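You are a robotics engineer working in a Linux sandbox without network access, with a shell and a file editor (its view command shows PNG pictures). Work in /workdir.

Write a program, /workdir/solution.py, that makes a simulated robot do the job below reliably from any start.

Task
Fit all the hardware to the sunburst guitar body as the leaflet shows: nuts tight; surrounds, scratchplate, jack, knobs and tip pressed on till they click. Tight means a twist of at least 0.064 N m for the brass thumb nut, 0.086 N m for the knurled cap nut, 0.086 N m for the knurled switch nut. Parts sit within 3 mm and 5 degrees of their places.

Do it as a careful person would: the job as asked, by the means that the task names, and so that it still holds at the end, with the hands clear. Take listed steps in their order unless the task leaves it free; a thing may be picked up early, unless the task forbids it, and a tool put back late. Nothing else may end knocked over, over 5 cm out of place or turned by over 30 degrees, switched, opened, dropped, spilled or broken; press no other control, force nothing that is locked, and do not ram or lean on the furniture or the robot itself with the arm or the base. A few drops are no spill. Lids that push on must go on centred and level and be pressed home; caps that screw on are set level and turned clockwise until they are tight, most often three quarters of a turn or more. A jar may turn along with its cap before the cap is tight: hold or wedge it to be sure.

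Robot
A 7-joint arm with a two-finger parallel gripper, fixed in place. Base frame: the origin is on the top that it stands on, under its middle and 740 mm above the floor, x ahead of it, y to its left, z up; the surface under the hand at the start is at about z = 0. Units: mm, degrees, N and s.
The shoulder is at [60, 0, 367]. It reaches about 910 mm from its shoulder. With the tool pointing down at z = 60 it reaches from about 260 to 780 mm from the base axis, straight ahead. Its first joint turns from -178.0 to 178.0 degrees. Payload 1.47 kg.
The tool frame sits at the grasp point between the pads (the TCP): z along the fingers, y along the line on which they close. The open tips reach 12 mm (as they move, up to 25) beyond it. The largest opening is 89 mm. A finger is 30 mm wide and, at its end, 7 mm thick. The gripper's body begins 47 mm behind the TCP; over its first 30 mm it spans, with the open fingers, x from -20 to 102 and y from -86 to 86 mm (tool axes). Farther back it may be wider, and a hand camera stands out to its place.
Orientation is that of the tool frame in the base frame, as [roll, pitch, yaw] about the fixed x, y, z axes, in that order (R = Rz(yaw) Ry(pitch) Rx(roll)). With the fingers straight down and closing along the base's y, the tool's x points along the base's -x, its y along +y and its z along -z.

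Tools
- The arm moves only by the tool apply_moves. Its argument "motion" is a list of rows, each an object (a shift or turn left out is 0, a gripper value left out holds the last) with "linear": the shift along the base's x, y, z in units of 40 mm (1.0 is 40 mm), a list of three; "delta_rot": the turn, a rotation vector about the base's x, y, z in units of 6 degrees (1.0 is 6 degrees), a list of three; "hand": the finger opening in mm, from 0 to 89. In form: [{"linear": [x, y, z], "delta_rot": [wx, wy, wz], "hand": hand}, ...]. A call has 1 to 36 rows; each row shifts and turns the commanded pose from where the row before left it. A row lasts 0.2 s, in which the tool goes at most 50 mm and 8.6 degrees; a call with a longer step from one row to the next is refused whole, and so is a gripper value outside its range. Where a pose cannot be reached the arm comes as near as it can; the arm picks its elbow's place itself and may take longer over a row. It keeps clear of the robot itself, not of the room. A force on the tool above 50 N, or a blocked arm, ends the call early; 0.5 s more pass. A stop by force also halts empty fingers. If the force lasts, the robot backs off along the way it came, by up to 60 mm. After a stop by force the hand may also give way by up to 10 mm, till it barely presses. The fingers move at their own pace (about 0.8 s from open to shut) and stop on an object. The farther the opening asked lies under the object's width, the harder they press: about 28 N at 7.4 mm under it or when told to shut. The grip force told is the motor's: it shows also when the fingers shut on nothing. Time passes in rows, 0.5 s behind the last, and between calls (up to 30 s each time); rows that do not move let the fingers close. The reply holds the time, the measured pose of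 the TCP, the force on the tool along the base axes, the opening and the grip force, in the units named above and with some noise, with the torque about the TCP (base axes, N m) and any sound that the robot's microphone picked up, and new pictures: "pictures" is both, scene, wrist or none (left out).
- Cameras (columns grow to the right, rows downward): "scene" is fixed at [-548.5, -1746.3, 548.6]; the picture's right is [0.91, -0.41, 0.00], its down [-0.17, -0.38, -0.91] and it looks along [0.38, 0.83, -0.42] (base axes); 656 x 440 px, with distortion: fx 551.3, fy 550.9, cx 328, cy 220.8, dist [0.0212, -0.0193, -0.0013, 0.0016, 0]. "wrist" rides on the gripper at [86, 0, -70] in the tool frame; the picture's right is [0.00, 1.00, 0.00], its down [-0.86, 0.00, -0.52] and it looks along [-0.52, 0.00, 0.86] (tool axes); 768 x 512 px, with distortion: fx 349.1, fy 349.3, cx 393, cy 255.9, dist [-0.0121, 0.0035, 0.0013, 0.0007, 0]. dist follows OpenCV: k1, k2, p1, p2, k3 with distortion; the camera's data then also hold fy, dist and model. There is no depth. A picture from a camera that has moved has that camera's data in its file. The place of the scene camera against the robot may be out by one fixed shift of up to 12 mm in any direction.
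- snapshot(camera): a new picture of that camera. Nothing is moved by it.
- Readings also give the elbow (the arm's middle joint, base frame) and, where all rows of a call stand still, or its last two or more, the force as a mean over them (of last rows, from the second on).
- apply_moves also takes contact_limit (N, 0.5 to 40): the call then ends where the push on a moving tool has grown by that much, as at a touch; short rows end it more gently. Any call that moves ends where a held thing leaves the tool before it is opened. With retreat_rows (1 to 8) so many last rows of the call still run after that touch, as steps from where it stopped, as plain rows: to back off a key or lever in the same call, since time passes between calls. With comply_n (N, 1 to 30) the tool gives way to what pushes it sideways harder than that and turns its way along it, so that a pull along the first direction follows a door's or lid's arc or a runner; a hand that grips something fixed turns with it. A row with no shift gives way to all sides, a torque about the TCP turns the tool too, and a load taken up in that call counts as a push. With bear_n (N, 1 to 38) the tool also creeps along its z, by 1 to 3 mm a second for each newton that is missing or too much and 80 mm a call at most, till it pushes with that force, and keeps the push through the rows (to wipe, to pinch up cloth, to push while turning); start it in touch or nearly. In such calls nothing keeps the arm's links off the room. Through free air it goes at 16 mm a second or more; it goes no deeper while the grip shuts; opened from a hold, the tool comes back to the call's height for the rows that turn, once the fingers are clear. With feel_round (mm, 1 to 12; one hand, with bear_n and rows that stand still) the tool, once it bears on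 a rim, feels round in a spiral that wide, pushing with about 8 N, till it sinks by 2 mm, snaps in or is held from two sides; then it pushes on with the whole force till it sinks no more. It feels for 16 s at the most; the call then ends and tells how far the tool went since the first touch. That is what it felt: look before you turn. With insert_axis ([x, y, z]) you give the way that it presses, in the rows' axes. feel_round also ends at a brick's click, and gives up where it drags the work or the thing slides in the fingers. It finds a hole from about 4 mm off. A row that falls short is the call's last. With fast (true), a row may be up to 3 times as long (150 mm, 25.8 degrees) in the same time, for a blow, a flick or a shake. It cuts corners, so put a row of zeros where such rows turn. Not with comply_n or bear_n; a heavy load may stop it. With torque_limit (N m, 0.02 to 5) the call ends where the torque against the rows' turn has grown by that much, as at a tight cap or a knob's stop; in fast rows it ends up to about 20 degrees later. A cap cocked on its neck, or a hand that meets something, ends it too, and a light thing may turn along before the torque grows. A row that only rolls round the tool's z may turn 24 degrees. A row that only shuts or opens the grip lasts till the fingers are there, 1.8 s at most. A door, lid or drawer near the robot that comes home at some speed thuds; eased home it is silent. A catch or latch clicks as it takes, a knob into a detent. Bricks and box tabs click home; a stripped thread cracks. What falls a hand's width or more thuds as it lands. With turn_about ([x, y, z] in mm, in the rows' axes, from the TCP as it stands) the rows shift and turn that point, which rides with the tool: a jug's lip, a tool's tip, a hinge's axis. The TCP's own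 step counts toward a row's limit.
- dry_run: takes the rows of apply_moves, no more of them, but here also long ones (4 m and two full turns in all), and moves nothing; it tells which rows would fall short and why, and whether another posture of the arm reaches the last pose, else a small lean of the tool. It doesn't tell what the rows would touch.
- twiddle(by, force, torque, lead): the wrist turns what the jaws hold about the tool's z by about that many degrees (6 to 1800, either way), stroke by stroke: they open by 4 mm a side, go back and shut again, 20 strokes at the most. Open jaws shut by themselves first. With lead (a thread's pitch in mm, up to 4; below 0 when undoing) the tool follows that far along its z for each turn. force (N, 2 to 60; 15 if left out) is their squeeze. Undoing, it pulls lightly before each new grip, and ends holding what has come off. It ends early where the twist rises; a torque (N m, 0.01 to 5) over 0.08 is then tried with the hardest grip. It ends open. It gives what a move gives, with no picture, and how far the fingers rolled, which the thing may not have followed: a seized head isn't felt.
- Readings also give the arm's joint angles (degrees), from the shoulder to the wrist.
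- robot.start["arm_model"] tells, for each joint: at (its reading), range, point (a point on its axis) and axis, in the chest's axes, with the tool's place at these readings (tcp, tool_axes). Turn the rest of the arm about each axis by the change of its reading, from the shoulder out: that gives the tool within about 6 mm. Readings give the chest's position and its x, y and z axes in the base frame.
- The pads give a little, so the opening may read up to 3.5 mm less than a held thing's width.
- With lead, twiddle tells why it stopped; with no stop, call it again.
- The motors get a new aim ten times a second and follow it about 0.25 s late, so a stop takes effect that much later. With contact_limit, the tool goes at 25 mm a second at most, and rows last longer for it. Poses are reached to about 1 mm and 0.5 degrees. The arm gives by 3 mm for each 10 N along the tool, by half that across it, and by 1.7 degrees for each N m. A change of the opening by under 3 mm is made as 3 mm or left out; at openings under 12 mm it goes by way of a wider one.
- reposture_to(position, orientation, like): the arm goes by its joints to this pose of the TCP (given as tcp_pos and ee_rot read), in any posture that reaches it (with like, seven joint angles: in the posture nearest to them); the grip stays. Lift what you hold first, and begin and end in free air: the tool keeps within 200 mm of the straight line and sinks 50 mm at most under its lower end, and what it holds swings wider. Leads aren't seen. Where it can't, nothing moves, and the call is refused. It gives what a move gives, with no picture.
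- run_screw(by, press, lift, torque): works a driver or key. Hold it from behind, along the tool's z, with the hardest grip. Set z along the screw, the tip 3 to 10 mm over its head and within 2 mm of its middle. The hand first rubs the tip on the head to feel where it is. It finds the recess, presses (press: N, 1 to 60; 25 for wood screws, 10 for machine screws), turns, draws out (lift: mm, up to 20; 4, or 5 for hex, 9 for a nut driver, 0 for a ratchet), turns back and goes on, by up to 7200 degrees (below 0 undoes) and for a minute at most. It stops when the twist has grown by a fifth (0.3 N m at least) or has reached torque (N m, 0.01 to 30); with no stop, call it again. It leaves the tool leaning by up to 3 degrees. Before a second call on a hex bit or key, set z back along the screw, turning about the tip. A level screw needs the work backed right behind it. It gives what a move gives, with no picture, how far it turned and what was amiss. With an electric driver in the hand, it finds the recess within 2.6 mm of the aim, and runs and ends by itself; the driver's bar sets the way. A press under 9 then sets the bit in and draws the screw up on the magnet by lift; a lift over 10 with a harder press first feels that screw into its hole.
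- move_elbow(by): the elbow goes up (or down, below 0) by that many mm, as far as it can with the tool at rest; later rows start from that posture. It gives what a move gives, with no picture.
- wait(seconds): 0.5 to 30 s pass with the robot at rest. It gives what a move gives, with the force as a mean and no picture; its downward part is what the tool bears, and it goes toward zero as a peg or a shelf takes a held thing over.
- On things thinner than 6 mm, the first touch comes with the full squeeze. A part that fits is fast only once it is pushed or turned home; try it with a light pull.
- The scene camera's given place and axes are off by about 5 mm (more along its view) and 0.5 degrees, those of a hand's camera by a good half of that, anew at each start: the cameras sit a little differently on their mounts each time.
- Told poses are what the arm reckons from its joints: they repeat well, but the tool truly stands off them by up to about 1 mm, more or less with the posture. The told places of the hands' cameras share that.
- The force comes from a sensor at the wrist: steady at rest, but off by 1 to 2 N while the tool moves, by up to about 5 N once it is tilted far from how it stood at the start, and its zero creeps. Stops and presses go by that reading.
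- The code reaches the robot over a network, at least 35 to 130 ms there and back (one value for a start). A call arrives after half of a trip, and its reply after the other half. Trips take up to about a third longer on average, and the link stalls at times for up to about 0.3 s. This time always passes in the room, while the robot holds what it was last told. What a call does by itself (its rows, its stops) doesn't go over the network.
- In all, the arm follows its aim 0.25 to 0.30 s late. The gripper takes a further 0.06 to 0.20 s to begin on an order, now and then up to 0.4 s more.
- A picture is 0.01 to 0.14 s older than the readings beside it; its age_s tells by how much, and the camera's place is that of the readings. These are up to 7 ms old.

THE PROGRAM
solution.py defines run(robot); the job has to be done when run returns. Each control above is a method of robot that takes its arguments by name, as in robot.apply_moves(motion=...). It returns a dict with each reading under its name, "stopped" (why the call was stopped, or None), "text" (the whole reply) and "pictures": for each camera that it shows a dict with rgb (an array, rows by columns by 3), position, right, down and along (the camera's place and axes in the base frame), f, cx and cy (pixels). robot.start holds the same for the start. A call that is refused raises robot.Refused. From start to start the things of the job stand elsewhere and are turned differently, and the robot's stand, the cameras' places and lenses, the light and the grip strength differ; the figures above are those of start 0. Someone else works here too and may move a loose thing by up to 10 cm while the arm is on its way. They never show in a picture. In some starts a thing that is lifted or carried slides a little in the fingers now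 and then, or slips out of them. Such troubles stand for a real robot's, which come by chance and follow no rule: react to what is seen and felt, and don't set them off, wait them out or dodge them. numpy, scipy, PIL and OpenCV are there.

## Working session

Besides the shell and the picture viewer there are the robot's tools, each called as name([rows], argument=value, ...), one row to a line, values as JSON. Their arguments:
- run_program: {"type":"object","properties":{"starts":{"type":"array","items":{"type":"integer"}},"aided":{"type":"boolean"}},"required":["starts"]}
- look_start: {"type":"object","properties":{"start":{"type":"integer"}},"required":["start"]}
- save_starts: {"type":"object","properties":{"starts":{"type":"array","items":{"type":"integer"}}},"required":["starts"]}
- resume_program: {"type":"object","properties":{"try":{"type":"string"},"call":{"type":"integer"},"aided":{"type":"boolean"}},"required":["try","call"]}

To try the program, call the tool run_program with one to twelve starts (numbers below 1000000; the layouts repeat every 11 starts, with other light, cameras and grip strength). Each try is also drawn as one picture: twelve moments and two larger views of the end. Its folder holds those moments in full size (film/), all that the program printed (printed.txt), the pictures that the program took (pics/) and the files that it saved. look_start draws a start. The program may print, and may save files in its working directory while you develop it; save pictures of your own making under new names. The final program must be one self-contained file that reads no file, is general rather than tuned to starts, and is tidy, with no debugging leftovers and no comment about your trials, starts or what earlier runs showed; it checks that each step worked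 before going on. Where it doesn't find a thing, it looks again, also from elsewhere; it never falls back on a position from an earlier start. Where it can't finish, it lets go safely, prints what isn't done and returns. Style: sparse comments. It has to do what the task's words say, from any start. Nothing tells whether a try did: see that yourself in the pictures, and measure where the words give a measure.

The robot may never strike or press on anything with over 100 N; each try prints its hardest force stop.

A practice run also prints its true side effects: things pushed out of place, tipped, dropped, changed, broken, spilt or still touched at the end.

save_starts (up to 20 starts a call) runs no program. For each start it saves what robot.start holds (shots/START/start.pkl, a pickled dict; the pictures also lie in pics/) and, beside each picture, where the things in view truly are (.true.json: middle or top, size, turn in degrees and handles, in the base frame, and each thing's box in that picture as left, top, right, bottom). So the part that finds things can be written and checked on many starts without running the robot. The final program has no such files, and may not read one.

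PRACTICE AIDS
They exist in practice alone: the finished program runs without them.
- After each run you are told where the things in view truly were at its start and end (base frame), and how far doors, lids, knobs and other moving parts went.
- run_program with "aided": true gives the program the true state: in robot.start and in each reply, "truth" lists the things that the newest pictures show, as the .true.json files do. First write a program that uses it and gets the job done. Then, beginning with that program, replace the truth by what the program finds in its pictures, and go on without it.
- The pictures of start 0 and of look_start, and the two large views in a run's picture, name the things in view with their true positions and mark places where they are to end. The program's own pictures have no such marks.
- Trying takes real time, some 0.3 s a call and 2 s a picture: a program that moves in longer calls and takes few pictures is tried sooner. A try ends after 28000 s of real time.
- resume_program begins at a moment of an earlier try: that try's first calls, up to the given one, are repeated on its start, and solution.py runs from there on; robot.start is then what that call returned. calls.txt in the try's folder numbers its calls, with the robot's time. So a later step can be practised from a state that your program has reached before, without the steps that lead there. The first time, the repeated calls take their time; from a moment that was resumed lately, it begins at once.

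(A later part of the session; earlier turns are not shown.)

```bash
cd /workdir; cat src/e_arm.py src/f_bench.py
```

```text
# ---------------------------------------------------------------- the arm

def pointing(yaw, lean=0.):
    """Fingers down, the camera on the side of that heading; a lean swings the tips to that side."""
    return turn(Z, yaw) @ turn(Y, -lean) @ np.diag([1., -1, -1])


def facing(R):
    """The heading and the lean that pointing would need to turn the tool so."""
    return heading(np.cross(Z, R[:, 1])), math.degrees(math.atan2(R[2, 0], -R[2, 2]))


def azimuth(point):
    return heading(point - SHOULDER)


def viewpoint(target, distance, yaw, slant):
    """The tool's pose from which the camera sees the target from that heading, so far off the vertical."""
    R = pointing(yaw, 31.2 - slant)
    return Pose(target - R @ (View.NOMINAL.p + View.NOMINAL.axis * distance), R)


def finger_boxes(width, shut=None):
    """Lower and upper corners of the blocks that one finger fills as it closes from width to shut."""
    shut = width if shut is None else shut
    tip, inner, outer = reach(min(max(shut, 18), width)), shut / 2, width / 2
    return vec([(-15, inner, tip - 20), (15, outer + 7, tip)], [(-15.5, inner, tip - 44), (15.5, outer + 13, tip - 16)])


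def hand_boxes(width):
    return vec([(-19, 0, -50), (19, width / 2 + 23, reach(width) - 42)], [(-22, 0, -80), (102, 50, -52)],
               [(-22, 0, -80), (22, min(86, width / 2 + 50), -40)], [(-40, 0, -150), (102, 55, -77)],
               [(-46, 0, -290), (46, 46, -150)])


def box_gap(points, boxes):
    """How far the nearest point lies outside the boxes and their mirror images; below zero, how deep inside."""
    if not len(points):
        return 99.
    q = np.array([points[:, 0], np.abs(points[:, 1]), points[:, 2]], np.float32)
    boxes = boxes.astype(np.float32)[..., None]
    out = np.maximum(boxes[:, 0] - q, q - boxes[:, 1])
    deepest = out.max(1).min()
    return float(deepest if deepest < 0 else np.sqrt((np.maximum(out, 0) ** 2).sum(1).min()))


def box_corners(boxes):
    corners = boxes[:, list(itertools.product((0, 1), repeat=3)), [0, 1, 2]].reshape(-1, 3)
    return np.vstack([corners, corners * [1, -1, 1]])


class Arm:
    def __init__(self, robot):
        self.robot, self.clicks, self.blocks, self.stalls = robot, 0, 0, 0
        self.read(robot.start)
        self.mount = np.zeros(6)
        model, chest = robot.start['arm_model'], vec(*robot.start['chest position'])
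        self.home, self.limits = np.array(model['at']), np.array(model['range'])
        self.pivots, self.axes = model['point'] + chest, unit(np.array(model['axis']))
        self.home_pose = Pose(model['tcp'] + chest, np.array(model['tool_axes']).T)

    def read(self, reply):
        self.reply = reply
        self.pose = Pose(reply['tcp_pos'], Rotation.from_euler('xyz', reply['ee_rot'], degrees=True).as_matrix())
        self.joints, self.width = np.array(reply['joint angles']), reply['width']
        self.force = np.array(reply.get('mean force', reply['wrist_force']))
        self.clicks += bool(re.search('heard:.*(snap|click)', reply.get('text', '')))
        self.blocks += 'blocked' in (reply.get('stopped') or '')
        self.stalls += bool(reply.get('stopped'))
        return reply

    def forward(self, joints):
        """The tool's pose, the joints' pivots and axes, and how the tool moves with each joint."""
        moved, pivots, axes = Pose(), [], []
        for pivot, axis, change in zip(self.pivots, self.axes, joints - self.home):
            pivots.append(moved(pivot))
            axes.append(moved.R @ axis)
            R = from_rotvec(axis * change)
            moved = moved @ Pose(pivot - R @ pivot, R)
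        pose, pivots, axes = moved @ self.home_pose, np.array(pivots), np.array(axes)
        return pose, pivots, axes, np.vstack([np.cross(axes, pose.p - pivots).T / 200, axes.T])

    def posture(self, pose, swing=0., seed=None):
        """Joint angles for the pose, or None: those nearest to seed, else with the elbow up and so far to the right."""
        side, bend = azimuth(pose.p - 200 * pose.axis), np.clip(swing / 2, -60, 60)
        right, roll = turn(Z, side - 90) @ X, wrap(side - facing(pose.R)[0] + bend / 2)
        joints = vec(side - bend, 15 + abs(swing) / 10, bend, 120, -bend, 55, np.clip(roll, -170, 170)) if seed is None else seed
        for count in range(8 * (seed is not None), 40):
            at, pivots, axes, slope = self.forward(joints)
            error = np.r_[(pose.p - at.p) / 200, cv2.Rodrigues(pose.R @ at.R.T)[0].ravel()]
            if count < 8:
                error = np.r_[error, (swing - (pivots[3] - SHOULDER) @ right) / 200]
                slope = np.vstack([slope, np.cross(axes, pivots[3] - pivots) @ right / 200 * (np.arange(7) < 3)])
            elif np.abs(error).max() < 2e-3:
                return joints
            step = slope.T @ np.linalg.solve(slope @ slope.T + 1e-3 * np.eye(len(error)), error)
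            joints = np.clip(joints + np.degrees(step) / max(1, np.abs(step).max() / 0.4), *(self.limits + [4, -4]).T)
        return None

    def ease(self, joints):
        """How far the posture is from those in which the joints can't follow the tool."""
        return np.linalg.svd(self.forward(joints)[3])[1][-1]

    def links(self, joints):
        """The tool's pose and points along the middle of the arm."""
        pose, pivots, axes, _ = self.forward(joints)
        knots = vec(pivots[1], pivots[2], pivots[3], pivots[4] - 342 * axes[4], pivots[4], pivots[6] - 97 * axes[6])
        return pose, np.vstack([np.linspace(a, b, 2 + int(norm(b - a) / 40))[1:] for a, b in zip(knots, knots[1:])])

    @staticmethod
    def rows(start, poses, stride=45., swivel=8.4):
        rows = []
        for pose in poses:
            shift, spin = pose.p - start.p, rotvec(pose.R @ start.R.T)
            count = max(1, math.ceil(norm(shift) / stride), math.ceil(norm(spin) / swivel))
            rows += [{'linear': (shift / count / 40).tolist(), 'delta_rot': (spin / count / 6).tolist()}
                     for _ in range(count)]
            start = pose
        return rows

    def move(self, *poses, stride=45., **options):
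        """Goes through the poses in straight lines; tells whether it got to the last."""
        rows = self.rows(self.pose, poses, stride)
        for i in range(0, len(rows), 36):
            if self.read(self.robot.apply_moves(motion=rows[i:i + 36], **options))['stopped']:
                return False
        return norm(poses[-1].p - self.pose.p) + 2 * norm(rotvec(poses[-1].R @ self.pose.R.T)) < 8

    def rise(self, height):
        return self.move(self.pose.shifted(Z * height), stride=20)

    def haul(self, step):
        """Shifts the tool against a load, under which it lags behind its aim, and ends relaxed."""
        start, sent, way = self.pose.p, 0., unit(step)
        for _ in range(3):
            rest = min((start + step - self.pose.p) @ way, norm(step) + 25 - sent)
            if rest > 2:
                self.move(self.pose.shifted(way * rest), stride=6)
                sent += rest
                if self.reply['stopped']:
                    return
        self.move(self.pose.shifted(self.pose.p - start - way * sent), stride=6)

    def hand(self, opening):
        self.read(self.robot.apply_moves(motion=[{'hand': float(np.clip(opening, 0, 89))}]))

    def touch(self, goal, force=4., stride=2.):
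        """Goes slowly to the goal, or till it meets something."""
        return self.move(goal, stride=stride, contact_limit=force)

    def feel(self):
        """Feels round under the tool for a way further down."""
        self.read(self.robot.apply_moves(motion=[{}] * 3, bear_n=8, feel_round=4))

    def grind(self, force, *angles):
        """Turns the tool to each of these angles in turn while it bears down with that force."""
        self.move(*[Pose(self.pose.p, turn(Z, a) @ self.pose.R) for a in angles], bear_n=force)

    def twist(self, degrees, pitch, torque):
        """Turns a nut clockwise; tells whether it came tight."""
        return 'twist' in (self.read(self.robot.twiddle(by=degrees, force=15, lead=pitch, torque=torque))['stopped'] or '')

    def jump(self, joints, pose):
        """Goes by the joints to a pose that these angles reach."""
        try:
            reply = self.robot.reposture_to(position=pose.p.tolist(), like=joints.tolist(),
                                            orientation=Rotation.from_matrix(pose.R).as_euler('xyz', degrees=True).tolist())
        except self.robot.Refused:
            return False
        return not self.read(reply)['stopped']

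    def look(self):
        """A picture with the arm at rest."""
        picture = self.read(self.robot.apply_moves(motion=[{}], pictures='wrist'))['pictures']['wrist']
        return View(picture, self.width, self.mount)


# ---------------------------------------------------------------- the bench
# Its frame is that of the guitar as first found, lowered to the bench top.

def easel(x0, x1):
    x, t = np.meshgrid(np.linspace(x0, x1, 45), np.linspace(0, 1, 35))
    face = np.stack([x, 155 + 193 * t, 268 * t], -1)
    return np.vstack([face.reshape(-1, 3)] + [face[::2, i] * [1, 1, k] for i in (0, -1) for k in (0.1, 0.3, 0.5, 0.7, 0.85)])


def hollowed(skin):
    for outline in CAVITIES:
        skin = np.vstack([skin[~within(skin, outline)], prism(0, -16, outline, 3), level(resample(outline, 2)[0], -8)])
    return skin


STAND = np.vstack(STAND_BLOCKS)
BACK_WALL, LEFT_WALL, EASEL = 356., -520., easel(-211, 226)
MAT, LEAFLET, CARTONS = box(412, 312, 14, -1), box(424, 200, 7, 261), box(240, 125, 562, 298)
PLUGS, LEADS, LANE = [box(150, 34, 604, v) for v in (-159, 3)], box(200, 196, 585, -78), box(200, 280, -290)
FURNITURE = np.vstack([EASEL, easel(690, 1100), prism(0, 45, CARTONS, 8), prism(0, 60, box(300, 330, 875, -10), 15)]
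                      + [prism(0, 22, outline, 5) for outline in PLUGS])
MAT_SKIN, BODY_SKIN = prism(0, 3, MAT, 3), hollowed(prism(3 - TOP, 0, BODY, 3))
TRAY_PLACE = flat(369.4, -48.5, 0)


def mast_gap(links):
    return np.linalg.norm(links[:, :2] - MAST, axis=1).min() - 95


class Bench:
    """What is known to be where, and how the arm gets about among it."""

    def __init__(self, arm):
        self.arm, self.fixed = arm, STAND
        self.frame = self.body = self.tray = self.held = None
        self.loose, self.fitted, self.trail = [], [], []

    def settle(self, body):
        self.body, self.frame = body, flat(*body.p[:2], 0, body.yaw)
        self.fixed = np.vstack([STAND, self.frame(FURNITURE)])

    def mounted(self):
        """What stands on the guitar, in its frame."""
        return FIXTURES + [(seat.kind.shape, seat.place) for seat in self.fitted]

    def things(self, without=None):
        return [thing for thing in self.loose + [self.tray] if thing and thing is not without]

    def cloud(self, point, radius, without=None, body=None):
        """Points on everything near that point."""
        body = body or self.body
        cloud = np.vstack([self.fixed, self.frame(MAT_SKIN), body(BODY_SKIN)] + [thing.skin for thing in self.things(without)]
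                          + [body(pose(shape.skin)) for shape, pose in self.mounted()])
        return cloud[np.linalg.norm((cloud - point)[:, :2], axis=1) < radius]

    def bulk(self):
        """Points on the big things, the guitar counted with its hardware."""
        if self.body is None:
            return self.fixed
        return np.vstack([self.fixed, self.body(BODY_SKIN[::7] + [0, 0, 30])])

    @contextlib.contextmanager
    def holding(self, part):
        """Plans as if the hand held this part."""
        held, self.held = self.held, part
        try:
            yield
        finally:
            self.held = held

    def wall_gap(self, points):
        if self.frame is None:
            return 99.
        u, v, _ = self.frame.local(points).T
        return min(u.min() - LEFT_WALL, BACK_WALL - v.max())

    def hand_gaps(self, pose, width, *clouds):
        """How far the hand, with what it holds, stays off the bench top, the walls and each cloud."""
        boxes = np.vstack([hand_boxes(width), finger_boxes(width)])
        corners = pose(box_corners(boxes))
        if self.held:
            skin = self.held.skin
            corners = np.vstack([corners, pose(skin[::5])])
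            skin[:, 1] = np.abs(skin[:, 1])
            boxes = np.vstack([boxes, [[skin.min(0), skin.max(0)]]])
        near = [cloud[np.linalg.norm(cloud - pose([0, 0, -110]), axis=1) < 240] for cloud in clouds]
        return vec(corners[:, 2].min(), self.wall_gap(corners), *[box_gap(pose.local(cloud), boxes) for cloud in near])

    def hand_gap(self, pose, width, cloud, floor=30.):
        return (self.hand_gaps(pose, width, cloud) - (floor, 0, 0)).min()

    def arm_gap(self, links):
        if np.unwrap(np.arctan2(*(links[:, :2] - MAST).T[::-1])).min() < math.radians(-160):
            return -99.
        gap = min(mast_gap(links), np.linalg.norm(links[-4:] - SHOULDER, axis=1).min() - 120, links[4:, 2].min() - 100)
        if self.frame is not None:
            _, v, z = self.frame.local(links).T
            gap = min(gap, self.wall_gap(links) - 60, np.maximum(z - 268, 0.58 * z - 0.81 * (v - 155)).min() - 60)
        return gap

    def stance(self, *poses, turning=False):
        """Joint angles for the first pose, from which the arm stays clear on its way through the others."""
        arm, best, most = self.arm, None, -12.
        for swing in (0, 140, 70, -140, -70, 200):
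            first = joints = arm.posture(poses[0], swing)
            gap = 99
            for pose in poses:
                joints = None if joints is None else arm.posture(pose, seed=joints)
                gap = -99 if joints is None or joints[3] > 176 else min(gap, self.arm_gap(arm.links(joints)[1]))
            if turning and gap > -99:
                gap = min(gap, 200 * (arm.ease(joints) - 0.12))
            if gap > most + 5:
                best, most = first, gap
            if most > 10 or (best is None and gap == -99 and azimuth(poses[0].p) < 100):
                break
        return best

    def clear_swing(self, start, end, cloud, caution):
        """Whether the arm keeps off everything while its joints run evenly from start to end.

        A gap may be as small as at either end; that to the light easel has to grow by caution for each millimetre gone.
        """
        stages = [self.arm.links(joints) for joints in np.linspace(start, end, 3 + int(np.abs(end - start).max() / 5))]
        path = vec(*[pose.p for pose, _ in stages])
        off_line = np.linalg.norm(np.cross(path - path[0], unit(path[-1] - path[0] + 1e-3)), axis=1).max()
        if off_line > 170 or path[:, 2].min() < min(path[0, 2], path[-1, 2]) - 25:
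            return False
        light = self.frame(EASEL) if self.frame else cloud[:0]
        gaps = vec(*[(*self.hand_gaps(pose, self.arm.width, cloud, light), self.arm_gap(links)) for pose, links in stages])
        ends = [gaps[n] - 4 + np.outer(np.linalg.norm(path - path[n], axis=1), (0, 0, 0, caution, 0)) for n in (0, -1)]
        return (gaps > np.minimum((55, 25, 25, 55, 0), np.minimum(*ends))).all()

    def routes(self, goal, joints):
        """Yields clear chains of (joints, pose) from here to the goal, the plainest first."""
        arm, cloud = self.arm, self.bulk()
        here, there = azimuth(arm.pose.p), azimuth(goal.p)

        @functools.cache
        def hub(share, z):
            side = np.clip(here + (there - here) * share, -110, 95)
            pose = flat(*SHOULDER[:2], 0, side) @ Pose((390, 0, z), pointing(0))
            return arm.posture(pose), pose

        @functools.cache
        def clear(start, end, caution):
            return self.clear_swing(vec(*start), vec(*end), cloud, caution)

        def raised(pose, joints, rise):
            pose = pose.shifted(Z * rise)
            return [(arm.posture(pose, seed=joints), pose)] * (rise > 0)

        hubs = ((), ((0.5, 200),), ((0.5, 320),), ((0, 220),), ((1, 220),), ((0, 260), (1, 260)), ((0, 380), (0.5, 380), (1, 380)))
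        for caution, rise in itertools.product((0.3, 0.1), (0, 70, 160)):
            for way in hubs:
                stops = raised(arm.pose, arm.joints, rise) + [hub(*place) for place in way] + raised(goal, joints, rise)
                chain = [arm.joints] + [stop[0] for stop in stops] + [joints]
                if all(q is not None for q in chain) and all(clear(tuple(a), tuple(b), caution) for a, b in zip(chain, chain[1:])):
                    yield stops + [(joints, goal)]

    def travel(self, goal, joints=None):
        """Goes through free air to the goal. From beside the mast it first goes back the way that it came."""
        arm = self.arm
        joints = self.stance(goal) if joints is None else joints
        if joints is None:
            return False
        while self.trail and mast_gap(arm.links(arm.joints)[1]) < 30:
            stop, cloud = self.trail.pop(), self.bulk()
            if self.hand_gap(stop[1], arm.width, cloud) > 15 and self.clear_swing(arm.joints, stop[0], cloud, 0.1):
                arm.jump(*stop)
        self.trail, stalls = [], arm.stalls
        for stops in self.routes(goal, joints):
            for stop in stops:
                here = arm.joints, arm.pose
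                if not arm.jump(*stop):
                    break
                self.trail.append(here)
            else:
                return True
            if arm.stalls > stalls:
                break
        return False

    def in_sight(self, eye, target):
        cloud, way = self.fixed, unit(eye - target)
        along = (cloud - target) @ way
        between = (along > 15) & (along < norm(eye - target))
        return not (np.linalg.norm(cloud[between] - target - along[between, None] * way, axis=1) < 14).any()

    def look_at(self, target, distance, wishes, unlike=()):
        """A picture of the target from the first of the wished (roll, slant) pairs that the arm can take."""
        cloud = self.bulk()
        for roll, slant in wishes:
            pose = viewpoint(target, distance, azimuth(target) + roll, slant)
            eye = pose(View.NOMINAL.p)
            if (all(angle(eye - target, view.pose.p - target) > 22 for view in unlike)
                    and self.hand_gap(pose, self.arm.width, cloud) > 20 and self.in_sight(eye, target) and self.travel(pose)):
                return self.arm.look()
        return None

    def look_round(self, target, distance, rolls, slant=30):
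        """Pictures of the target from several sides, as near to these as the arm can get."""
        views = []
        for roll in rolls:
            wishes = sorted(itertools.product(range(-165, 166, 15), range(10, 61, 10)),
                            key=lambda wish: abs(wrap(wish[0] - roll)) + 2 * abs(wish[1] - slant))
            view = self.look_at(target, distance, wishes, views) or self.look_at(target, distance + 90, wishes, views)
            views += [view] * bool(view)
        return views
```

```bash
cd /workdir; cat src/g_scout.py src/h_grips.py
```

```text
# ---------------------------------------------------------------- looking for things

class Scout(Bench):
    white = seen = lost = None

    def find_guitar(self):
        arm, views, body = self.arm, [], None
        arm.rise(430 - arm.pose.p[2])
        for sides in ((10, 60), (35, -30, 100), (-80, 130)):
            for side in sides:
                if self.travel(viewpoint(SHOULDER * [1, 1, 0] + turn(Z, side) @ X * 440, 560, side, 0)):
                    views.append(arm.look())
            body = find_body(views)
            if body:
                break
        if not body:
            raise GiveUp('the guitar body is not to be seen')
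        self.settle(body)
        views = [self.look_at(body([30, 0, 0]), distance, [(roll * k, slant + more) for k in (1, 0.7) for more in (0, -10, 10)])
                 for distance, roll, slant in ((290, -100, 31), (230, -50, 20), (300, 0, 40), (330, 0, 8), (230, 50, 20), (290, 100, 31))]
        arm.mount, body, _ = calibrate([view for view in views if view], body, arm.mount)
        self.settle(body)

    def survey(self, offset=0.):
        """Pictures of the whole bench top, as far as the arm reaches."""
        spots = plane(self.frame, (-370 + offset, 560), (-340 + offset, 300), 0, 150).reshape(-1, 3)
        local = self.frame.local(spots)
        radius = np.linalg.norm((spots - SHOULDER)[:, :2], axis=1)
        spots = spots[((np.abs(local[:, 0]) > 190) | (local[:, 1] < -170)) & (radius > 110) & (radius < 800)]
        spots = [spot for spot in spots if abs(azimuth(spot)) < 145]
        wishes = [(roll, slant) for slant in (15, 25, 5, 35, -8, 45, -20) for roll in (0, 30, -30, 60, -60)]
        spots = sorted(spots, key=azimuth, reverse=azimuth(self.arm.pose.p) > azimuth(self.frame.p))
        views = [self.look_at(spot, 270, wishes) for spot in spots]
        return [view for view in views if view]

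    def missing(self):
        present = [thing.kind for thing in self.loose + self.fitted]
        return [kind for kind in KINDS.values() for _ in range(kind.count - present.count(kind))]

    def search(self, views, wanted, point=None, half=0.):
        """Scans the pictures for parts on the bench and on the guitar: all over, or round a point."""
        u, v, _ = (0, 0, 0) if point is None else self.frame.local(point)
        window = (vec(-470, 580), vec(-400, 340)) if point is None else (u + vec(-half, half), v + vec(-half, half))
        relief = Relief(views, self.frame, *window)
        for outline in (self.body(level(BODY, 0)), self.frame(level(LEAFLET, 0)), self.frame(level(CARTONS, 0))):
            relief.bar(outline)
        found = scan(relief, views, self.white, wanted, self.things(), 0)
        if point is not None and within(self.body.local([point]), BODY * (1 + half / 100))[0]:
            relief = Relief(views, self.frame.shifted(Z * (TOP - 17.5)), *window, supports=17)
            relief.bar(self.body(level(BODY, 0)), outside=True)
            known = [Part(None, self.body @ pose, shape) for shape, pose in self.mounted()]
            found += scan(relief, views, self.white, wanted, self.things() + known, TOP + 25)
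        found.sort(key=lambda part: -part.merit)
        return [part for n, part in enumerate(found) if [p.kind for p in found[:n]].count(part.kind) < wanted.count(part.kind)]

    def take_stock(self, offset=0.):
        self.arm.hand(89)
        views = self.survey(offset)
        if self.white is None:
            self.white = np.median(np.vstack([view.rgb[::8, ::8].reshape(-1, 3) for view in views]), 0) + 5
        middle = (self.frame @ TRAY_PLACE).p
        views += self.look_round(middle, 220, (-70, 70), 25)
        pose, score = fit(TRAY, self.frame @ TRAY_PLACE, nearest_views(views, middle, 8), (10, 6, 4, 3, 2), np.eye(6)[[0, 1, 2, 5]])
        self.tray = Part(None, flat(*pose.p[:2], 0, pose.yaw), TRAY) if score > 0.2 else None
        self.loose = []
        self.loose = self.search(views, self.missing())

    def ground(self, part):
        """Sets the part down on the face that it is seen to rest on."""
        faces = [0, 3, TOP, TOP - 16] + [10, 17] * bool(self.tray)
        faces += [other.foot + other.shape.high[2] for other in self.loose
                  if other.kind.period and norm(other.centre - part.centre) < other.shape.radius]
        if not within(self.frame.local([part.centre]), MAT)[0]:
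            faces.remove(3)
        step = min((face - part.foot for face in faces), key=lambda step: abs(step + 0.5))
        part.pose = part.pose.shifted(Z * (step if abs(step + 0.5) < 2.6 else -0.5))

    def inspect(self, part):
        """Looks at a part closely and puts the result in its stead; gives None if it isn't there."""
        self.arm.hand(89)
        views = self.look_round(part.centre, 165, (-60, 0, 60))
        self.loose.remove(part)
        found = self.search(views, [part.kind], part.centre, 24)
        if not found:
            return None
        part = polish(found[0], views)
        if 50 < part.pose.tilt < 130:
            end = heading(part.pose.axis) - azimuth(part.centre)
            views += self.look_round(part.centre, 165, (end, end + 180), 50)
            part = polish(part, views)
        if part.score - off_colour(part, views, self.white) < 0.26:
            return None
        for other in self.loose:
            near = nearest_views(views, other.centre)
            if len(near) > 1 and norm(other.centre - part.centre) < 45 + other.shape.radius:
                better = polish(Part(other.kind, other.pose), near)
                other.pose = better.pose if better.score > 0.3 else other.pose
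        self.ground(part)
        part.merit, self.seen = 9., part
        self.loose.append(part)
        return part

    def look_about(self, point, half):
        """Adds the missing parts that lie round that point."""
        self.arm.hand(89)
        self.loose += self.search(self.look_round(point, 130 + half, (-90, -30, 30, 90), 25), self.missing(), point, half)

    def locate(self, kind, hint=None):
        """A part of that kind, freshly seen from close by."""
        for attempt in range(9):
            known = sorted((part for part in self.loose if part.kind is kind), key=lambda part: -part.merit)
            if known:
                hint = known[0].centre
                part = self.inspect(known[0])
                if part:
                    return part
            if hint is not None and attempt % 3 < 2:
                self.look_about(hint, 130)
                hint = None
            else:
                self.take_stock(25. * (attempt % 4))
                if kind in self.missing():
                    self.look_about(self.body.p, 200)
        raise GiveUp(f'the {kind.name} is not to be seen')

    def landmarks(self, near, reach):
        """What can be seen on the guitar round that point of its frame."""
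        return Group([(shape, pose) for shape, pose in self.mounted() if norm((pose.p - near)[:2]) < reach])

    def sight(self, view, near, others=()):
        """Corrects the guitar's pose by what a close picture shows round that point of its frame."""
        marks = self.landmarks(near, 110)
        others = list(others) + [(shape, self.body @ pose) for shape, pose in marks.members if len(shape.bulk)]
        body, score = fit(marks, self.body, [view], (7, 5, 3, 2, 2), PLANAR, others, (1, 1, 1, 1, 1, 30))
        self.sighted = score
        if score < 0.15:
            raise Setback('the guitar body is not where it was')
        self.body = body

    def spot_guitar(self):
        """Finds the guitar's pose anew: near where it was or, failing that, from farther off."""
        self.arm.hand(89)
        marks = self.landmarks(np.zeros(3), 250)
        for distance in (260, 450, 260, 520, 300):
            views = self.look_round(self.body([-20, 0, 0]), distance, (-50, 50), 25)
            guesses = [self.body] + (body_guesses(views) if distance > 400 and views else [])
            starts = [guess.nudged(vec(*guess.R @ (du, dv, 0), 0, 0, spin))
                      for guess in guesses for du, dv, spin in itertools.product((0, -8, 8), (0, -8, 8), (0, -4, 4))]
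            body, score = max((fit(marks, start, views, (8, 5, 3, 2), PLANAR) for start in starts), key=lambda found: found[1])
            if score > 0.25 or distance > 400:
                self.body = body
                if distance < 400:
                    return
        raise GiveUp('the guitar body is not to be seen')


# ---------------------------------------------------------------- choosing grips

LEANS = (-34, 70)


class Grip:
    """The tool's pose in a part's frame. A skew grip turns the part by that much as it closes.

    Where the part is to be laid down anew, lean tells how to hold the tool then.
    """

    def __init__(self, tool, opening, bite, cost, lean, skew):
        self.tool, self.opening, self.bite, self.cost, self.lean, self.skew = tool, opening, bite, cost, lean, skew

    def on(self, part):
        tool = part.pose @ self.tool
        pivot = Pose(tool([0, 0, reach(self.opening)]))
        return pivot @ Pose(R=turn(Z, self.skew)) @ pivot.inv() @ tool


class Way:
    """Poses that lead from free air to a goal, the joint angles for the first, and the opening that there is room for."""

    def __init__(self, poses, joints, opening):
        self.poses, self.joints, self.opening, self.top, self.goal = poses, joints, opening, poses[0], poses[-1]


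def finger_room(tool, boxes, cloud):
    """The fingers' gap to anything, and their gap to what stands beside them."""
    points = tool.local(cloud)
    points = points[(np.abs(points - [0, 0, 5]) < [30, boxes[:, 1, 1].max() + 12, 40]).all(1)]
    return min(box_gap(points, boxes), tool(box_corners(boxes))[:, 2].min()), box_gap(points - 5 * tool.R[2], boxes)


def layings(part, pitch, lean):
    """Leans of the tool for laying down a part that is gripped at this pitch, with their costs; upright is best."""
    aims = [(pitch, min(part.kind.topple / 2, 20), 0)]
    if part.pose.tilt > 135:
        aims += [(wrap(pitch + quarter), 12, 12) for quarter in (90, -90)]
    options = [(np.clip(aim + off * slack, *LEANS), aim, slack, cost) for aim, slack, cost in aims for off in (0, 0.6, -0.6)]
    return [(laid, cost + 5 * abs(aim - laid) / slack + abs(laid) / 30) for laid, aim, slack, cost in options
            if abs(aim - laid) <= slack] + [(lean, 25)]


def holds(part, side, pitch, lean, plain):
    """Places of the pads on the part at this turn of the tool, the firmest first: (cost, tool, bite, lean for laying)."""
    kind, band, found = part.kind, part.kind.band, []
    middle, tip, R = band.line.mean(0), reach(band.width), pointing(side, pitch)
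    depths = middle[2] - np.arange(kind.tips[0], kind.tips[1] + 0.1, 0.75) if plain else np.arange(-5.25, 11, 1.25)
    corners = box_corners(finger_boxes(band.width))
    lays = [(0, 0)] if plain else layings(part, pitch, lean)
    ups = vec(*[pointing(0, laid)[2] for laid, _ in lays])
    for offset, depth in itertools.product([0] if plain else (0, -4, 4, -8, 8, -12, 12), depths):
        tool = Pose(middle + R @ (-offset, 0, depth - tip), R)
        line = tool.local(band.line)
        bites = (tip - line[:, 2])[(np.abs(line[:, 0]) < 13.5) & (line[:, 2] < tip - 0.2)]
        length = len(bites) * norm(band.line[1] - band.line[0])
        if length > 1 and bites.max() > min(2.5, 0.6 * norm(band.line[-1] - band.line[0])):
            falls = np.zeros(1) if plain else (tool.local(part.shape.points) @ ups.T).min(0) - (corners @ ups.T).min(0)
            costs = [(cost + 0.6 * max(fall + 1, 0), laid) for (laid, cost), fall in zip(lays, falls) if fall < (2 if kind.topple < 40 else 7)]
            if costs:
                cost, laid = min(costs)
                found.append((cost - 0.7 * min(length, 7) - min(bites.max(), 5) + 0.15 * abs(offset), tool, bites.max(), laid))
    return sorted(found, key=lambda hold: hold[0])


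def grips(part, cloud, plain):
    """Yields grips with room for the fingers, the best first. Plain grips are square to the part."""
    band, queue, order = part.kind.band, [], itertools.count()
    cloud = cloud[np.linalg.norm(cloud - part.centre, axis=1) < part.shape.radius + 70]
    slides = {band.slide * share * side for share in (0, 0.5, 1) + (1.4, 1.8) * (not plain) for side in (1, -1)}
    skews = (0, 12, -12, 24, -24, 36, -36) if part.kind.period and not plain else (0,)
    for side, pitch in itertools.product(band.sides, [0] if plain else range(-180, 180, 5 if 50 < part.pose.tilt < 130 else 10)):
        R = part.pose.R @ pointing(side, pitch)
        yaw, lean = facing(R)
        if LEANS[0] - 1 < lean < LEANS[1] + 1 and abs(R[2, 1]) < 0.26:
            options = holds(part, side, pitch, lean, plain)
            for slide, skew in itertools.product(slides, skews) if options else ():
                base = abs(wrap(yaw - azimuth(part.centre))) / 70 + abs(lean) / 30 + 12 * abs(R[2, 1]) + 0.08 * abs(slide) + 0.4 * abs(skew)
                heapq.heappush(queue, (base + options[0][0], next(order), base, options, turn(Z, side) @ X * slide, skew))
    while queue:
        _, _, base, options, *place = heapq.heappop(queue)
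        if isinstance(options, Grip):
            yield options
            continue
        (shift, skew), best = place, None
        span = band.width / math.cos(math.radians(skew)) + 30 * math.tan(math.radians(abs(skew)))
        for cost, tool, bite, laid in options:
            if best and base + cost > best.cost:
                break
            for margin, extra in ((4.5, 0), (2.5, 3)):
                grip = Grip(tool.shifted(shift), span + 2 * margin, bite, base + cost + extra, laid, skew)
                if grip.opening < 89:
                    gap, beside = finger_room(grip.on(part), finger_boxes(grip.opening, band.width), cloud)
                    grip.cost += 1.5 * max(4 - beside, 0)
                    if gap > 0.55 and beside > 1.2 and (not best or grip.cost < best.cost):
                        best = grip
        if best:
            heapq.heappush(queue, (best.cost, next(order), 0, best))


class Planner(Scout):
    def way_down(self, tool, opening, cloud, margin=4., detours=False, turning=False):
        """The way to the tool's pose: straight down or, with detours, in from one side; None if there is none."""
        boxes, bulk = hand_boxes(opening), self.bulk()
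        high = cloud[cloud[:, 2] > tool.p[2] + 8]

        def free(pose):
            return (min(box_gap(pose.local(cloud), boxes), pose(box_corners(boxes))[:, 2].min()) > margin
                    and self.hand_gap(pose, opening, high, -20) > margin)

        if not free(tool) or self.stance(tool) is None:
            return None
        asides = [turn(Z, azimuth(tool.p) + side) @ X * far for far in (25, 55) for side in (0, 45, -45, 90, -90, 135, -135, 180)]
        for aside in [0 * X] + asides * detours:
            rises = (rise for rise in range(55, 200, 15) if self.hand_gap(tool.shifted(aside + Z * rise), opening, bulk) > 24)
            poses = [tool.shifted(aside + Z * next(rises, 90)), tool]
            if aside.any():
                poses[1:1] = tool.shifted(aside + Z * 28), tool.shifted(Z * 28)
            if all(free(a.shifted((b.p - a.p) * share)) for a, b in zip(poses, poses[1:]) for share in (0, 0.25, 0.5, 0.75)):
                joints = self.stance(*poses, turning=turning)
                if joints is not None:
                    return Way(poses, joints, opening)
        return None

    def way_to_seat(self, seat, tool, body=None):
        """The way that brings a part to its seat, in the best of its turns. The tool's pose is given in the part's frame."""
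        body, kind = body or self.body, seat.kind
        place, opening = body @ seat.place, kind.band.width + (4 if kind.name == 'battery' else 9)
        cloud, options = self.cloud(place.p, 330, body=body), []
        boxes = finger_boxes(opening, kind.band.width)
        for spin in range(0, 360, kind.period or 15):
            goal = Pose(place.p + Z * seat.drop, place.R @ turn(Z, spin)) @ tool
            sweep = [Pose(goal.p, turn(Z, a) @ goal.R) for a in np.unique(np.linspace(-1.1, 1.1, 5) * seat.sweep)]
            beside = min(finger_room(pose, boxes, cloud)[1] for pose in sweep)
            if beside > 1.2:
                options.append((abs(wrap(facing(goal.R)[0] - azimuth(place.p))) / 50 + max(5 - beside, 0), goal, sweep))
        with self.holding(Part(kind, tool.inv())):
            for _, goal, sweep in sorted(options, key=lambda option: option[0]):
                way = self.way_down(goal, opening, cloud, turning=bool(seat.thread))
                if way and all(self.hand_gap(pose, opening, self.fixed, -20) > 5 and self.stance(pose) is not None for pose in sweep):
                    return way
        return None

    def way_to_press(self, point, opening, body=None):
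        """The way that sets the fingertips on that point of the guitar; open fingers stand across the guitar."""
        body = body or self.body
        cloud = self.cloud(point, 330, body=body)
        yaws = body.yaw + np.arange(0, 360, 180 if opening else 30)
        for yaw in sorted(yaws, key=lambda yaw: abs(wrap(yaw - azimuth(point)))):
            way = self.way_down(Pose(point + Z * reach(opening), pointing(yaw)), opening, cloud)
            if way:
                return way
        return None

    def picks(self, part, plain):
        """Yields grips on the part, the best first, each with the way to it."""
        cloud = self.cloud(part.centre, 330, part)
        for grip in grips(part, cloud, plain) if part.pose.tilt < 1 or not plain else ():
            way = self.way_down(grip.on(part), grip.opening, cloud, detours=True)
            if way:
                yield grip, way

    def clear_spots(self, part):
        """Free places on the bench that the arm reaches with ease, the nearest first."""
        spots = plane(self.frame, (-410, 520), (-370, 240), 0, 20).reshape(-1, 3)
        radius = np.linalg.norm((spots - SHOULDER)[:, :2], axis=1)
        spots = spots[(radius > 280) & (radius < 600) & [abs(azimuth(spot)) < 112 for spot in spots]]
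        cloud = np.vstack([self.cloud(SHOULDER, 800, part)] + [self.frame(level(inside(area, 8), 0)) for area in (LEADS, LANE)])
        room = cKDTree(cloud[:, :2]).query(spots[:, :2])[0] - part.shape.radius
        cost = np.linalg.norm(spots - part.centre, axis=1) + 12 * np.maximum(55 - room, 0)
        return [spots[n] for n in np.argsort(cost) if room[n] > 28]

    def way_to_spot(self, part, held, lean):
        """The way for laying the part down on a free place. Held is its pose in the tool's frame."""
        width = part.kind.band.width
        with self.holding(Part(part.kind, held)):
            for spot in self.clear_spots(part)[:80:4]:
                cloud = self.cloud(spot, 330, part)
                for roll in (90, -90, 45, -45, 0, 135, -135):
                    tool = Pose(R=pointing(azimuth(spot) + roll, lean))
                    laid = Part(part.kind, tool @ held)
                    lowest = min(laid.foot, tool(box_corners(finger_boxes(width)))[:, 2].min())
                    way = self.way_down(tool.shifted(spot - laid.centre * [1, 1, 0] - Z * lowest), width + 18, cloud, 6)
                    if way:
                        return way
        return None

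    def riders(self, part):
        """The loose parts that lie on this one."""
        return [other for other in self.loose if other is not part and other.centre[2] > part.centre[2]
                and sum(part.shape.holds(part.pose.local(other.skin - Z * depth)).sum() for depth in (2, 4, 6, 9, 12)) > 8]

    def neighbours(self, part):
        tree = cKDTree(part.skin[:, :2])
        gaps = [(tree.query(other.skin[:, :2])[0].min(), other) for other in self.loose if other is not part]
        return [other for gap, other in sorted(gaps, key=lambda pair: pair[0]) if gap < 25]

    def plan_shift(self, part):
        """A grip, and the way to it, with which the part can be laid down elsewhere."""
        return next(((grip, way) for grip, way in self.picks(part, False) if self.way_to_spot(part, grip.tool.inv(), grip.lean)), None)
```

```bash
cd /workdir; cat src/i_hand.py src/j_job.py
```

```text
# ---------------------------------------------------------------- taking, carrying and laying down

class Handler(Planner):
    def go(self, way):
        if not self.travel(way.top, way.joints):
            self.check_grip()
            raise Setback('the way is barred')
        self.check_grip()

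    def check_grip(self):
        if self.held and self.arm.width < self.held.kind.band.width - 5:
            self.lost, self.held = self.arm.pose(self.held.centre), None
            raise Setback('the part has left the fingers')

    def descend(self, way, goal, force=4., beyond=0.):
        """Follows the way to a goal near its own, or till it meets something; tells how far above the goal it ends."""
        arm = self.arm
        poses = [Pose(pose.p + goal.p - way.goal.p, goal.R) for pose in way.poses[1:-1]]
        if arm.pose.p[2] > goal.p[2] + 12:
            poses.append(goal.shifted(Z * 9))
        if not poses or arm.move(*poses, stride=5, contact_limit=force + 2):
            arm.touch(goal.shifted(-Z * beyond), force)
        return arm.pose.p[2] - goal.p[2]

    def leave(self, way):
        """Goes back along the way, from wherever on it the tool is. What doesn't come along is let go."""
        arm, here = self.arm, self.arm.pose
        offset = (here.p - way.goal.p) * [1, 1, 0] * (norm((here.p - way.goal.p)[:2]) < 12)
        poses = [Pose(pose.p + offset, here.R) for pose in way.poses[-2::-1] if pose.p[2] > here.p[2] - 1]
        if not poses or arm.move(*poses, stride=5, contact_limit=8):
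            return self.check_grip()
        self.check_grip()
        held, self.held = self.held, None
        if held:
            self.lost = arm.pose(held.centre)
            arm.hand(way.opening)
        arm.move(Pose((*arm.pose.p[:2], way.top.p[2]), here.R), stride=5, contact_limit=25)
        if held:
            raise Setback(f'the {held.kind.name} is stuck')

    def take(self, part, grip, way):
        arm, width = self.arm, part.kind.band.width
        arm.hand(grip.opening)
        self.go(way)
        view, others = arm.look(), [(other.shape, other.pose) for other in self.things(part)]
        if len(view.outline(part.shape, part.pose, others)[0]) > 25:
            pose, score = fit(part.shape, part.pose, [view], (7, 5, 3, 2), PLANAR, others, (1.,) * 6)
            if score < 0.5 * part.score or norm(pose.p - part.pose.p) > 4:
                raise Setback(f'the {part.kind.name} is no longer there')
            part.pose = pose
        goal = grip.on(part)
        if self.descend(way, goal, beyond=1.5 * (part.kind.tips[0] < 0 and part.pose.tilt < 1)) > max(grip.bite - 2, 2):
            self.leave(way)
            raise Setback(f'the fingers met something above the {part.kind.name}')
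        miss = goal.local(arm.pose.p) * [1, 0, 1]
        arm.hand(0)
        if not width - 5 < arm.width < width + 2.5:
            arm.hand(grip.opening)
            self.leave(way)
            raise Setback(f'the fingers missed the {part.kind.name}')
        self.loose.remove(part)
        self.held = Part(part.kind, grip.tool.inv().shifted(-miss))
        self.leave(way)

    def lay(self, lean):
        """Lays the held part on a free place."""
        arm, held = self.arm, self.held
        part = Part(held.kind, arm.pose @ held.pose)
        way = self.way_to_spot(part, held.pose, lean)
        if not way:
            raise GiveUp(f'there is no room for the {held.kind.name}')
        self.go(way)
        self.descend(way, way.goal, 3, beyond=3)
        self.check_grip()
        part.pose, part.merit, self.held = arm.pose @ held.pose, 9., None
        self.loose.append(part)
        arm.hand(held.kind.band.width + 18)
        self.leave(way)

    def shift(self, *parts):
        """Lays the first of these parts that can be gripped on a free place, as upright as can be."""
        for part in parts:
            if self.plan_shift(part):
                part = part if part is self.seen else self.inspect(part)
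                plan = part and self.plan_shift(part)
                if not plan:
                    raise Setback('a part has moved')
                self.take(part, *plan)
                return self.lay(plan[0].lean)
        raise Setback(f'the fingers have no room at the {parts[0].kind.name}')

    def fetch(self, seat):
        """Takes a part for the seat in a plain grip, and gives the way to the seat. What hinders is laid aside first."""
        misfits = 0
        for _ in range(6):
            part = self.locate(seat.kind)
            riders, grip = self.riders(part), None
            for grip, way in itertools.islice(() if riders else self.picks(part, True), 12):
                onward = self.way_to_seat(seat, grip.tool)
                if onward:
                    self.take(part, grip, way)
                    return onward
            misfits += bool(grip)
            if misfits == 2:
                raise OutOfReach(f'the place of the {seat.kind.name} is out of reach')
            self.shift(*riders or [part] + self.neighbours(part))
        raise Setback(f'the {seat.kind.name} does not lie right')

    def see_held(self, view):
        """Finds how the part sits in the fingers; tells whether that is still about as it was taken."""
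        held, tool = self.held, self.arm.pose
        free = np.kron(np.eye(2), tool.R.T)[[0, 1, 2, 4, 5] if held.kind.period else [0, 1, 2]]
        pose, score = fit(held.shape, tool @ held.pose, [view], (6, 4, 3, 2, 2), free, stiffness=(2, 2, 12, 15, 15, 15))
        held.pose, held.score = tool.inv() @ pose, score
        return score > 0.2


# ---------------------------------------------------------------- fitting a part

class Fitter(Handler):
    def aim(self, seat, spin):
        """Looks at the seat and the held part; gives the tool's pose with the part on its seat."""
        view = self.arm.look()
        self.check_grip()
        if not self.see_held(view):
            raise Setback(f'the {seat.kind.name} has turned in the fingers')
        self.sight(view, seat.place.p, [(self.held.shape, self.arm.pose @ self.held.pose)])
        return self.body @ seat.place @ spin @ self.held.pose.inv()

    def insert(self, seat, way):
        """Lowers the held part till its seat has taken it; gives the tool's pose with the part right home."""
        arm, blocks = self.arm, self.arm.blocks
        self.go(way)
        spin = ((self.body @ seat.place).inv() @ way.goal @ self.held.pose).yaw
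        spin = flat(0, 0, 0, round(spin / (seat.kind.period or 1)) * (seat.kind.period or 1))
        for attempt in range(3):
            arm.touch(self.aim(seat, spin).shifted(Z * (seat.entry + 16)), 8, 5)
            home = self.aim(seat, spin)
            if arm.touch(home.shifted(Z * (seat.entry + 5)), 6, 4):
                arm.touch(home.shifted(Z * (seat.drop or -1.5)))
            self.check_grip()
            loose = not (seat.thread or seat.spots or attempt == 2)
            if arm.blocks == blocks and seat.entry + 4 > arm.pose.p[2] - home.p[2] > max(seat.drop + 2.5, 0 if loose else seat.entry - 6):
                arm.feel()
                self.check_grip()
            height = arm.pose.p[2] - home.p[2]
            if height < (seat.drop + 3 if loose else max(seat.entry - 4.5, 0.6 * seat.entry)):
                return home
            if seat.thread and arm.blocks == blocks and height < seat.entry + 4 and self.start_thread():
                return home
            self.leave(way)
            if arm.blocks > blocks:
                raise OutOfReach(f'the arm is blocked at the place of the {seat.kind.name}')
        raise Setback(f'the {seat.kind.name} does not go onto its seat')

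    def start_thread(self):
        """Turns the held nut a little under a light push; tells whether it then stands a light pull."""
        self.arm.grind(4, -45)
        return not self.arm.touch(self.arm.pose.shifted(Z * 5), 3)

    def screw(self, seat, home):
        """Turns the nut in strokes about the yaw of the tool's home pose, till two in a row find it tight."""
        arm, (pitch, torque), width, tight = self.arm, seat.thread, seat.kind.band.width, 0
        low, yaw = vec(*home.p[:2], TOP + seat.place.p[2] + seat.kind.tips[0] + reach(width)), facing(home.R)[0]
        for _ in range(round((seat.drop / pitch + 5) * 180 / seat.sweep)):
            tight = (tight + 1) * arm.twist(max(wrap(facing(arm.pose.R)[0] - yaw) + seat.sweep, 20), pitch, torque)
            if tight == 2 or arm.width < width + 2:
                break
            miss = low - arm.pose.p
            arm.move(Pose(arm.pose.p + miss * (np.abs(miss) > (1.5, 1.5, 0.8)), pointing(yaw + seat.sweep)))
        return tight == 2

    def press(self, seat, spot, insist):
        """Presses on the part with the fingertips, harder by stages. The full force waits till it has little way to go."""
        arm, clicks = self.arm, self.arm.clicks
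        way = self.way_to_press(self.body(spot), seat.opening)
        if way:
            arm.hand(seat.opening)
            self.go(way)
            if self.descend(way, way.goal.shifted(Z * seat.drop), beyond=seat.drop + 3) > -2.3:
                for force in (16, 27, 38):
                    if arm.clicks == clicks and (force < 30 or insist or arm.pose.p[2] < way.goal.p[2] + 3):
                        arm.touch(arm.pose.shifted(-Z * (6 + force / 2.5)), force - np.clip(arm.force[2], 0, 10), 0.8)
            self.leave(way)

    def regrip(self, seat, way, home, height):
        """Brings the fingers back round a part that sits that high on its seat."""
        self.arm.hand(way.opening)
        self.go(way)
        self.descend(way, home.shifted(Z * max(height, seat.drop * (not seat.thread))))

    def gap(self, seat):
        """How far above its place the part is seen to sit; None if it isn't seen there."""
        place, views = self.body @ seat.place, [self.arm.look()]
        self.sight(views[0], seat.place.p, [(seat.kind.shape, place)])
        shape, others = Group([(seat.kind.shape, seat.place)]), [(shape, self.body @ pose) for shape, pose in self.mounted()]
        while True:
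            found = [fit(shape, self.body.shifted(Z * z), views, (4, 3, 2), np.eye(6)[[2]], others) for z in np.arange(-2, seat.entry + 2, 2.)]
            pose, score = max(found, key=lambda fitted: fitted[1])
            if views[1:] or (score > 0.25 and pose.p[2] < TOP + 2):
                return pose.p[2] - TOP if score > 0.2 else None
            self.arm.hand(89)
            views += self.look_round(place.p, 165, (-60, 0, 60), 40) or views

    def mount(self, seat):
        arm, height = self.arm, 0.
        way, clicks = self.fetch(seat), arm.clicks
        home = self.insert(seat, way)
        self.held, self.lost = None, self.body(seat.place.p)
        for attempt in range(4):
            if attempt and seat.sweep:
                self.regrip(seat, way, home, height)
            tight = seat.thread and self.screw(seat, home)
            if seat.sweep and seat.spots and arm.clicks == clicks and (attempt or arm.pose.p[2] > home.p[2] + seat.drop + 2):
                arm.hand(0)
                arm.grind(13, seat.sweep, -seat.sweep, seat.sweep, 0)
            if seat.sweep or not attempt:
                arm.hand(way.opening)
                self.leave(way)
            if seat.spots and (arm.clicks == clicks or height > 2.5):
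                self.press(seat, seat.spots[attempt % len(seat.spots)], attempt > 1)
            fast, height = tight or arm.clicks > clicks, self.gap(seat)
            if height is None and not fast:
                break
            if (height is None or height < 2.5) and (fast or not (seat.thread or seat.clicks)):
                self.lost = None
                return self.fitted.append(seat)
            if not (seat.thread or seat.spots):
                break
        raise Setback(f'the {seat.kind.name} is not home and fast')


# ---------------------------------------------------------------- the job

class Job(Fitter):
    def __init__(self, arm):
        super().__init__(arm)
        self.dragged, self.barred = 0., []

    def reachable(self, seat, body):
        """Whether the part could be fitted with the guitar lying so. What is pressed has to be over the mat."""
        kind, band = seat.kind, seat.kind.band
        body = body.shifted(3 * unit((SHOULDER - body(seat.place.p)) * [1, 1, 0]))
        middle = band.line[0] * [1, 1, 0] + Z * (kind.tips[1] + reach(band.width))
        tools = (Pose(middle + turn(Z, side) @ X * slide, pointing(side))
                 for side in band.sides[:2 if kind.period == 360 else 1] for slide in {0, band.slide, -band.slide})
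        for point in map(body, seat.spots[:1]):
            if self.frame.local(point)[0] < MAT[:, 0].min() + 10 or not self.way_to_press(point, seat.opening, body):
                return False
        return any(self.way_to_seat(seat, tool, body) for tool in tools)

    def make_room(self, seat):
        """Slides the guitar along its length where the robot is in its own way at this seat, if possible once for the next few."""
        @functools.cache
        def serves(seat, target):
            return (all(seat is not other or abs(target - there) > 15 for other, there in self.barred)
                    and self.reachable(seat, self.body.shifted(self.body.R @ X * (target - self.dragged))))

        if serves(seat, self.dragged):
            return
        if sum(fitted.kind.name == 'cap nut' for fitted in self.fitted) == 2:
            targets = [target for target in sorted(range(-200, 71, 10), key=abs) if abs(target - self.dragged) > 6]
            for count, target in itertools.product((5 if seat.kind.shape is KNOB else 3, 2, 1), targets):
                seats = SEATS[len(self.fitted):][:count]
                if (all(serves(seat, near) for seat in seats for near in (target, target - 10 * np.sign(target)))
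                        and self.drag(target - self.dragged)):
                    return
        if not self.reachable(seat, self.body):
            raise Setback(f'the place of the {seat.kind.name} is out of reach')

    def drag(self, distance):
        """Slides the guitar by its tailpiece; tells whether there was a way to do so."""
        arm, step = self.arm, self.body.R @ X * distance
        skin = self.body(np.vstack([BODY_SKIN[::3]] + [pose(shape.skin[::3]) for shape, pose in self.mounted()]))
        swept = cKDTree(np.vstack([skin + step * share for share in np.linspace(0, 1, 2 + int(abs(distance) / 12))]))
        if swept.query(np.vstack([self.fixed] + [thing.skin for thing in self.things() if not thing.kind]))[0].min() < 3:
            return False
        grasp, moved = vec(-90, 0, 5.5 + reach(18)), self.body.shifted(step)
        handle = self.body(grasp)
        for yaw in sorted(self.body.yaw + vec(90, -90), key=lambda yaw: abs(wrap(yaw - azimuth(handle)))):
            start, end = Pose(handle, pointing(yaw)), Pose(handle + step, pointing(yaw))
            way, back = self.way_down(start, 30, self.cloud(start.p, 330)), self.way_down(end, 30, self.cloud(end.p, 330, body=moved))
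            if way and back and all(self.hand_gap(start.shifted(step * share / 8), 30, self.fixed, 0) > 4 for share in range(8)):
                way.joints = self.stance(*way.poses, end, back.top)
                if way.joints is not None:
                    break
        else:
            return False
        for _ in range(5):
            blocking = [part for part in self.loose if swept.query(part.skin)[0].min() < 12]
            if blocking:
                self.shift(*blocking)
        arm.hand(30)
        self.go(way)
        self.sight(arm.look(), grasp)
        before = self.body
        start = Pose(before(grasp), start.R)
        if self.descend(way, start) < 3:
            arm.hand(0)
            if 14 < arm.width < 21:
                arm.haul(step)
            arm.hand(30)
        self.body = before.shifted(unit(step) * ((arm.pose.p - start.p) @ unit(step)))
        arm.touch(Pose((*arm.pose.p[:2], max(way.top.p[2], back.top.p[2])), arm.pose.R), 15, 5)
        self.spot_guitar()
        gone = before.local(self.body.p)[0]
        self.dragged += gone
        if abs(gone - distance) > 10:
            raise Setback('the guitar did not slide')
        return True

    def recover(self):
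        """Frees the hand after a setback, and looks for the guitar and for what may have been lost."""
        if self.held:
            self.lay(np.clip(facing(self.held.pose.inv().R)[1], *LEANS))
        self.spot_guitar()
        if self.lost is not None:
            point, self.lost = self.lost * [1, 1, 0], None
            self.look_about(point, 130)

    def persist(self, step):
        """Tries a step till it works."""
        reason = None
        for _ in range(7):
            try:
                if reason:
                    self.recover()
                return step()
            except (Setback, self.arm.robot.Refused) as setback:
                reason = setback
        raise GiveUp(reason)

    def fit_next(self):
        seat = SEATS[len(self.fitted)]
        self.make_room(seat)
        try:
            self.mount(seat)
        except OutOfReach:
            self.barred.append((seat, self.dragged))
            raise

    def slide_back(self):
        if abs(self.dragged) > 25 and not self.drag(-self.dragged):
            raise GiveUp('there is no way to slide the guitar back')

    def work(self):
        self.find_guitar()
        self.take_stock()
        while len(self.fitted) < len(SEATS):
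            self.persist(self.fit_next)

    def let_go(self):
        """Lays down what is still held: on a free place or, failing that, right below the hand."""
        if self.held:
            with contextlib.suppress(GiveUp):
                self.persist(self.recover)
        if self.held:
            self.arm.touch(self.arm.pose.shifted(-Z * self.arm.pose.p[2]), 3)
            self.arm.hand(self.arm.width + 18)
            self.held = None

    def stand_clear(self):
        self.arm.touch(self.arm.pose.shifted(Z * max(260 - self.arm.pose.p[2], 0)), 15, 5)


def run(robot):
    job = Job(Arm(robot))
    for stage in (job.work, job.let_go, lambda: job.persist(job.slide_back), job.stand_clear):
        try:
            stage()
        except (GiveUp, Setback, robot.Refused) as reason:
            print(f'Stopped: {reason}.')
    undone = [seat.kind.name for seat in SEATS[len(job.fitted):]]
    print('Not fitted: ' + ', '.join(undone) + '.' if undone else 'All the hardware is fitted.')
```

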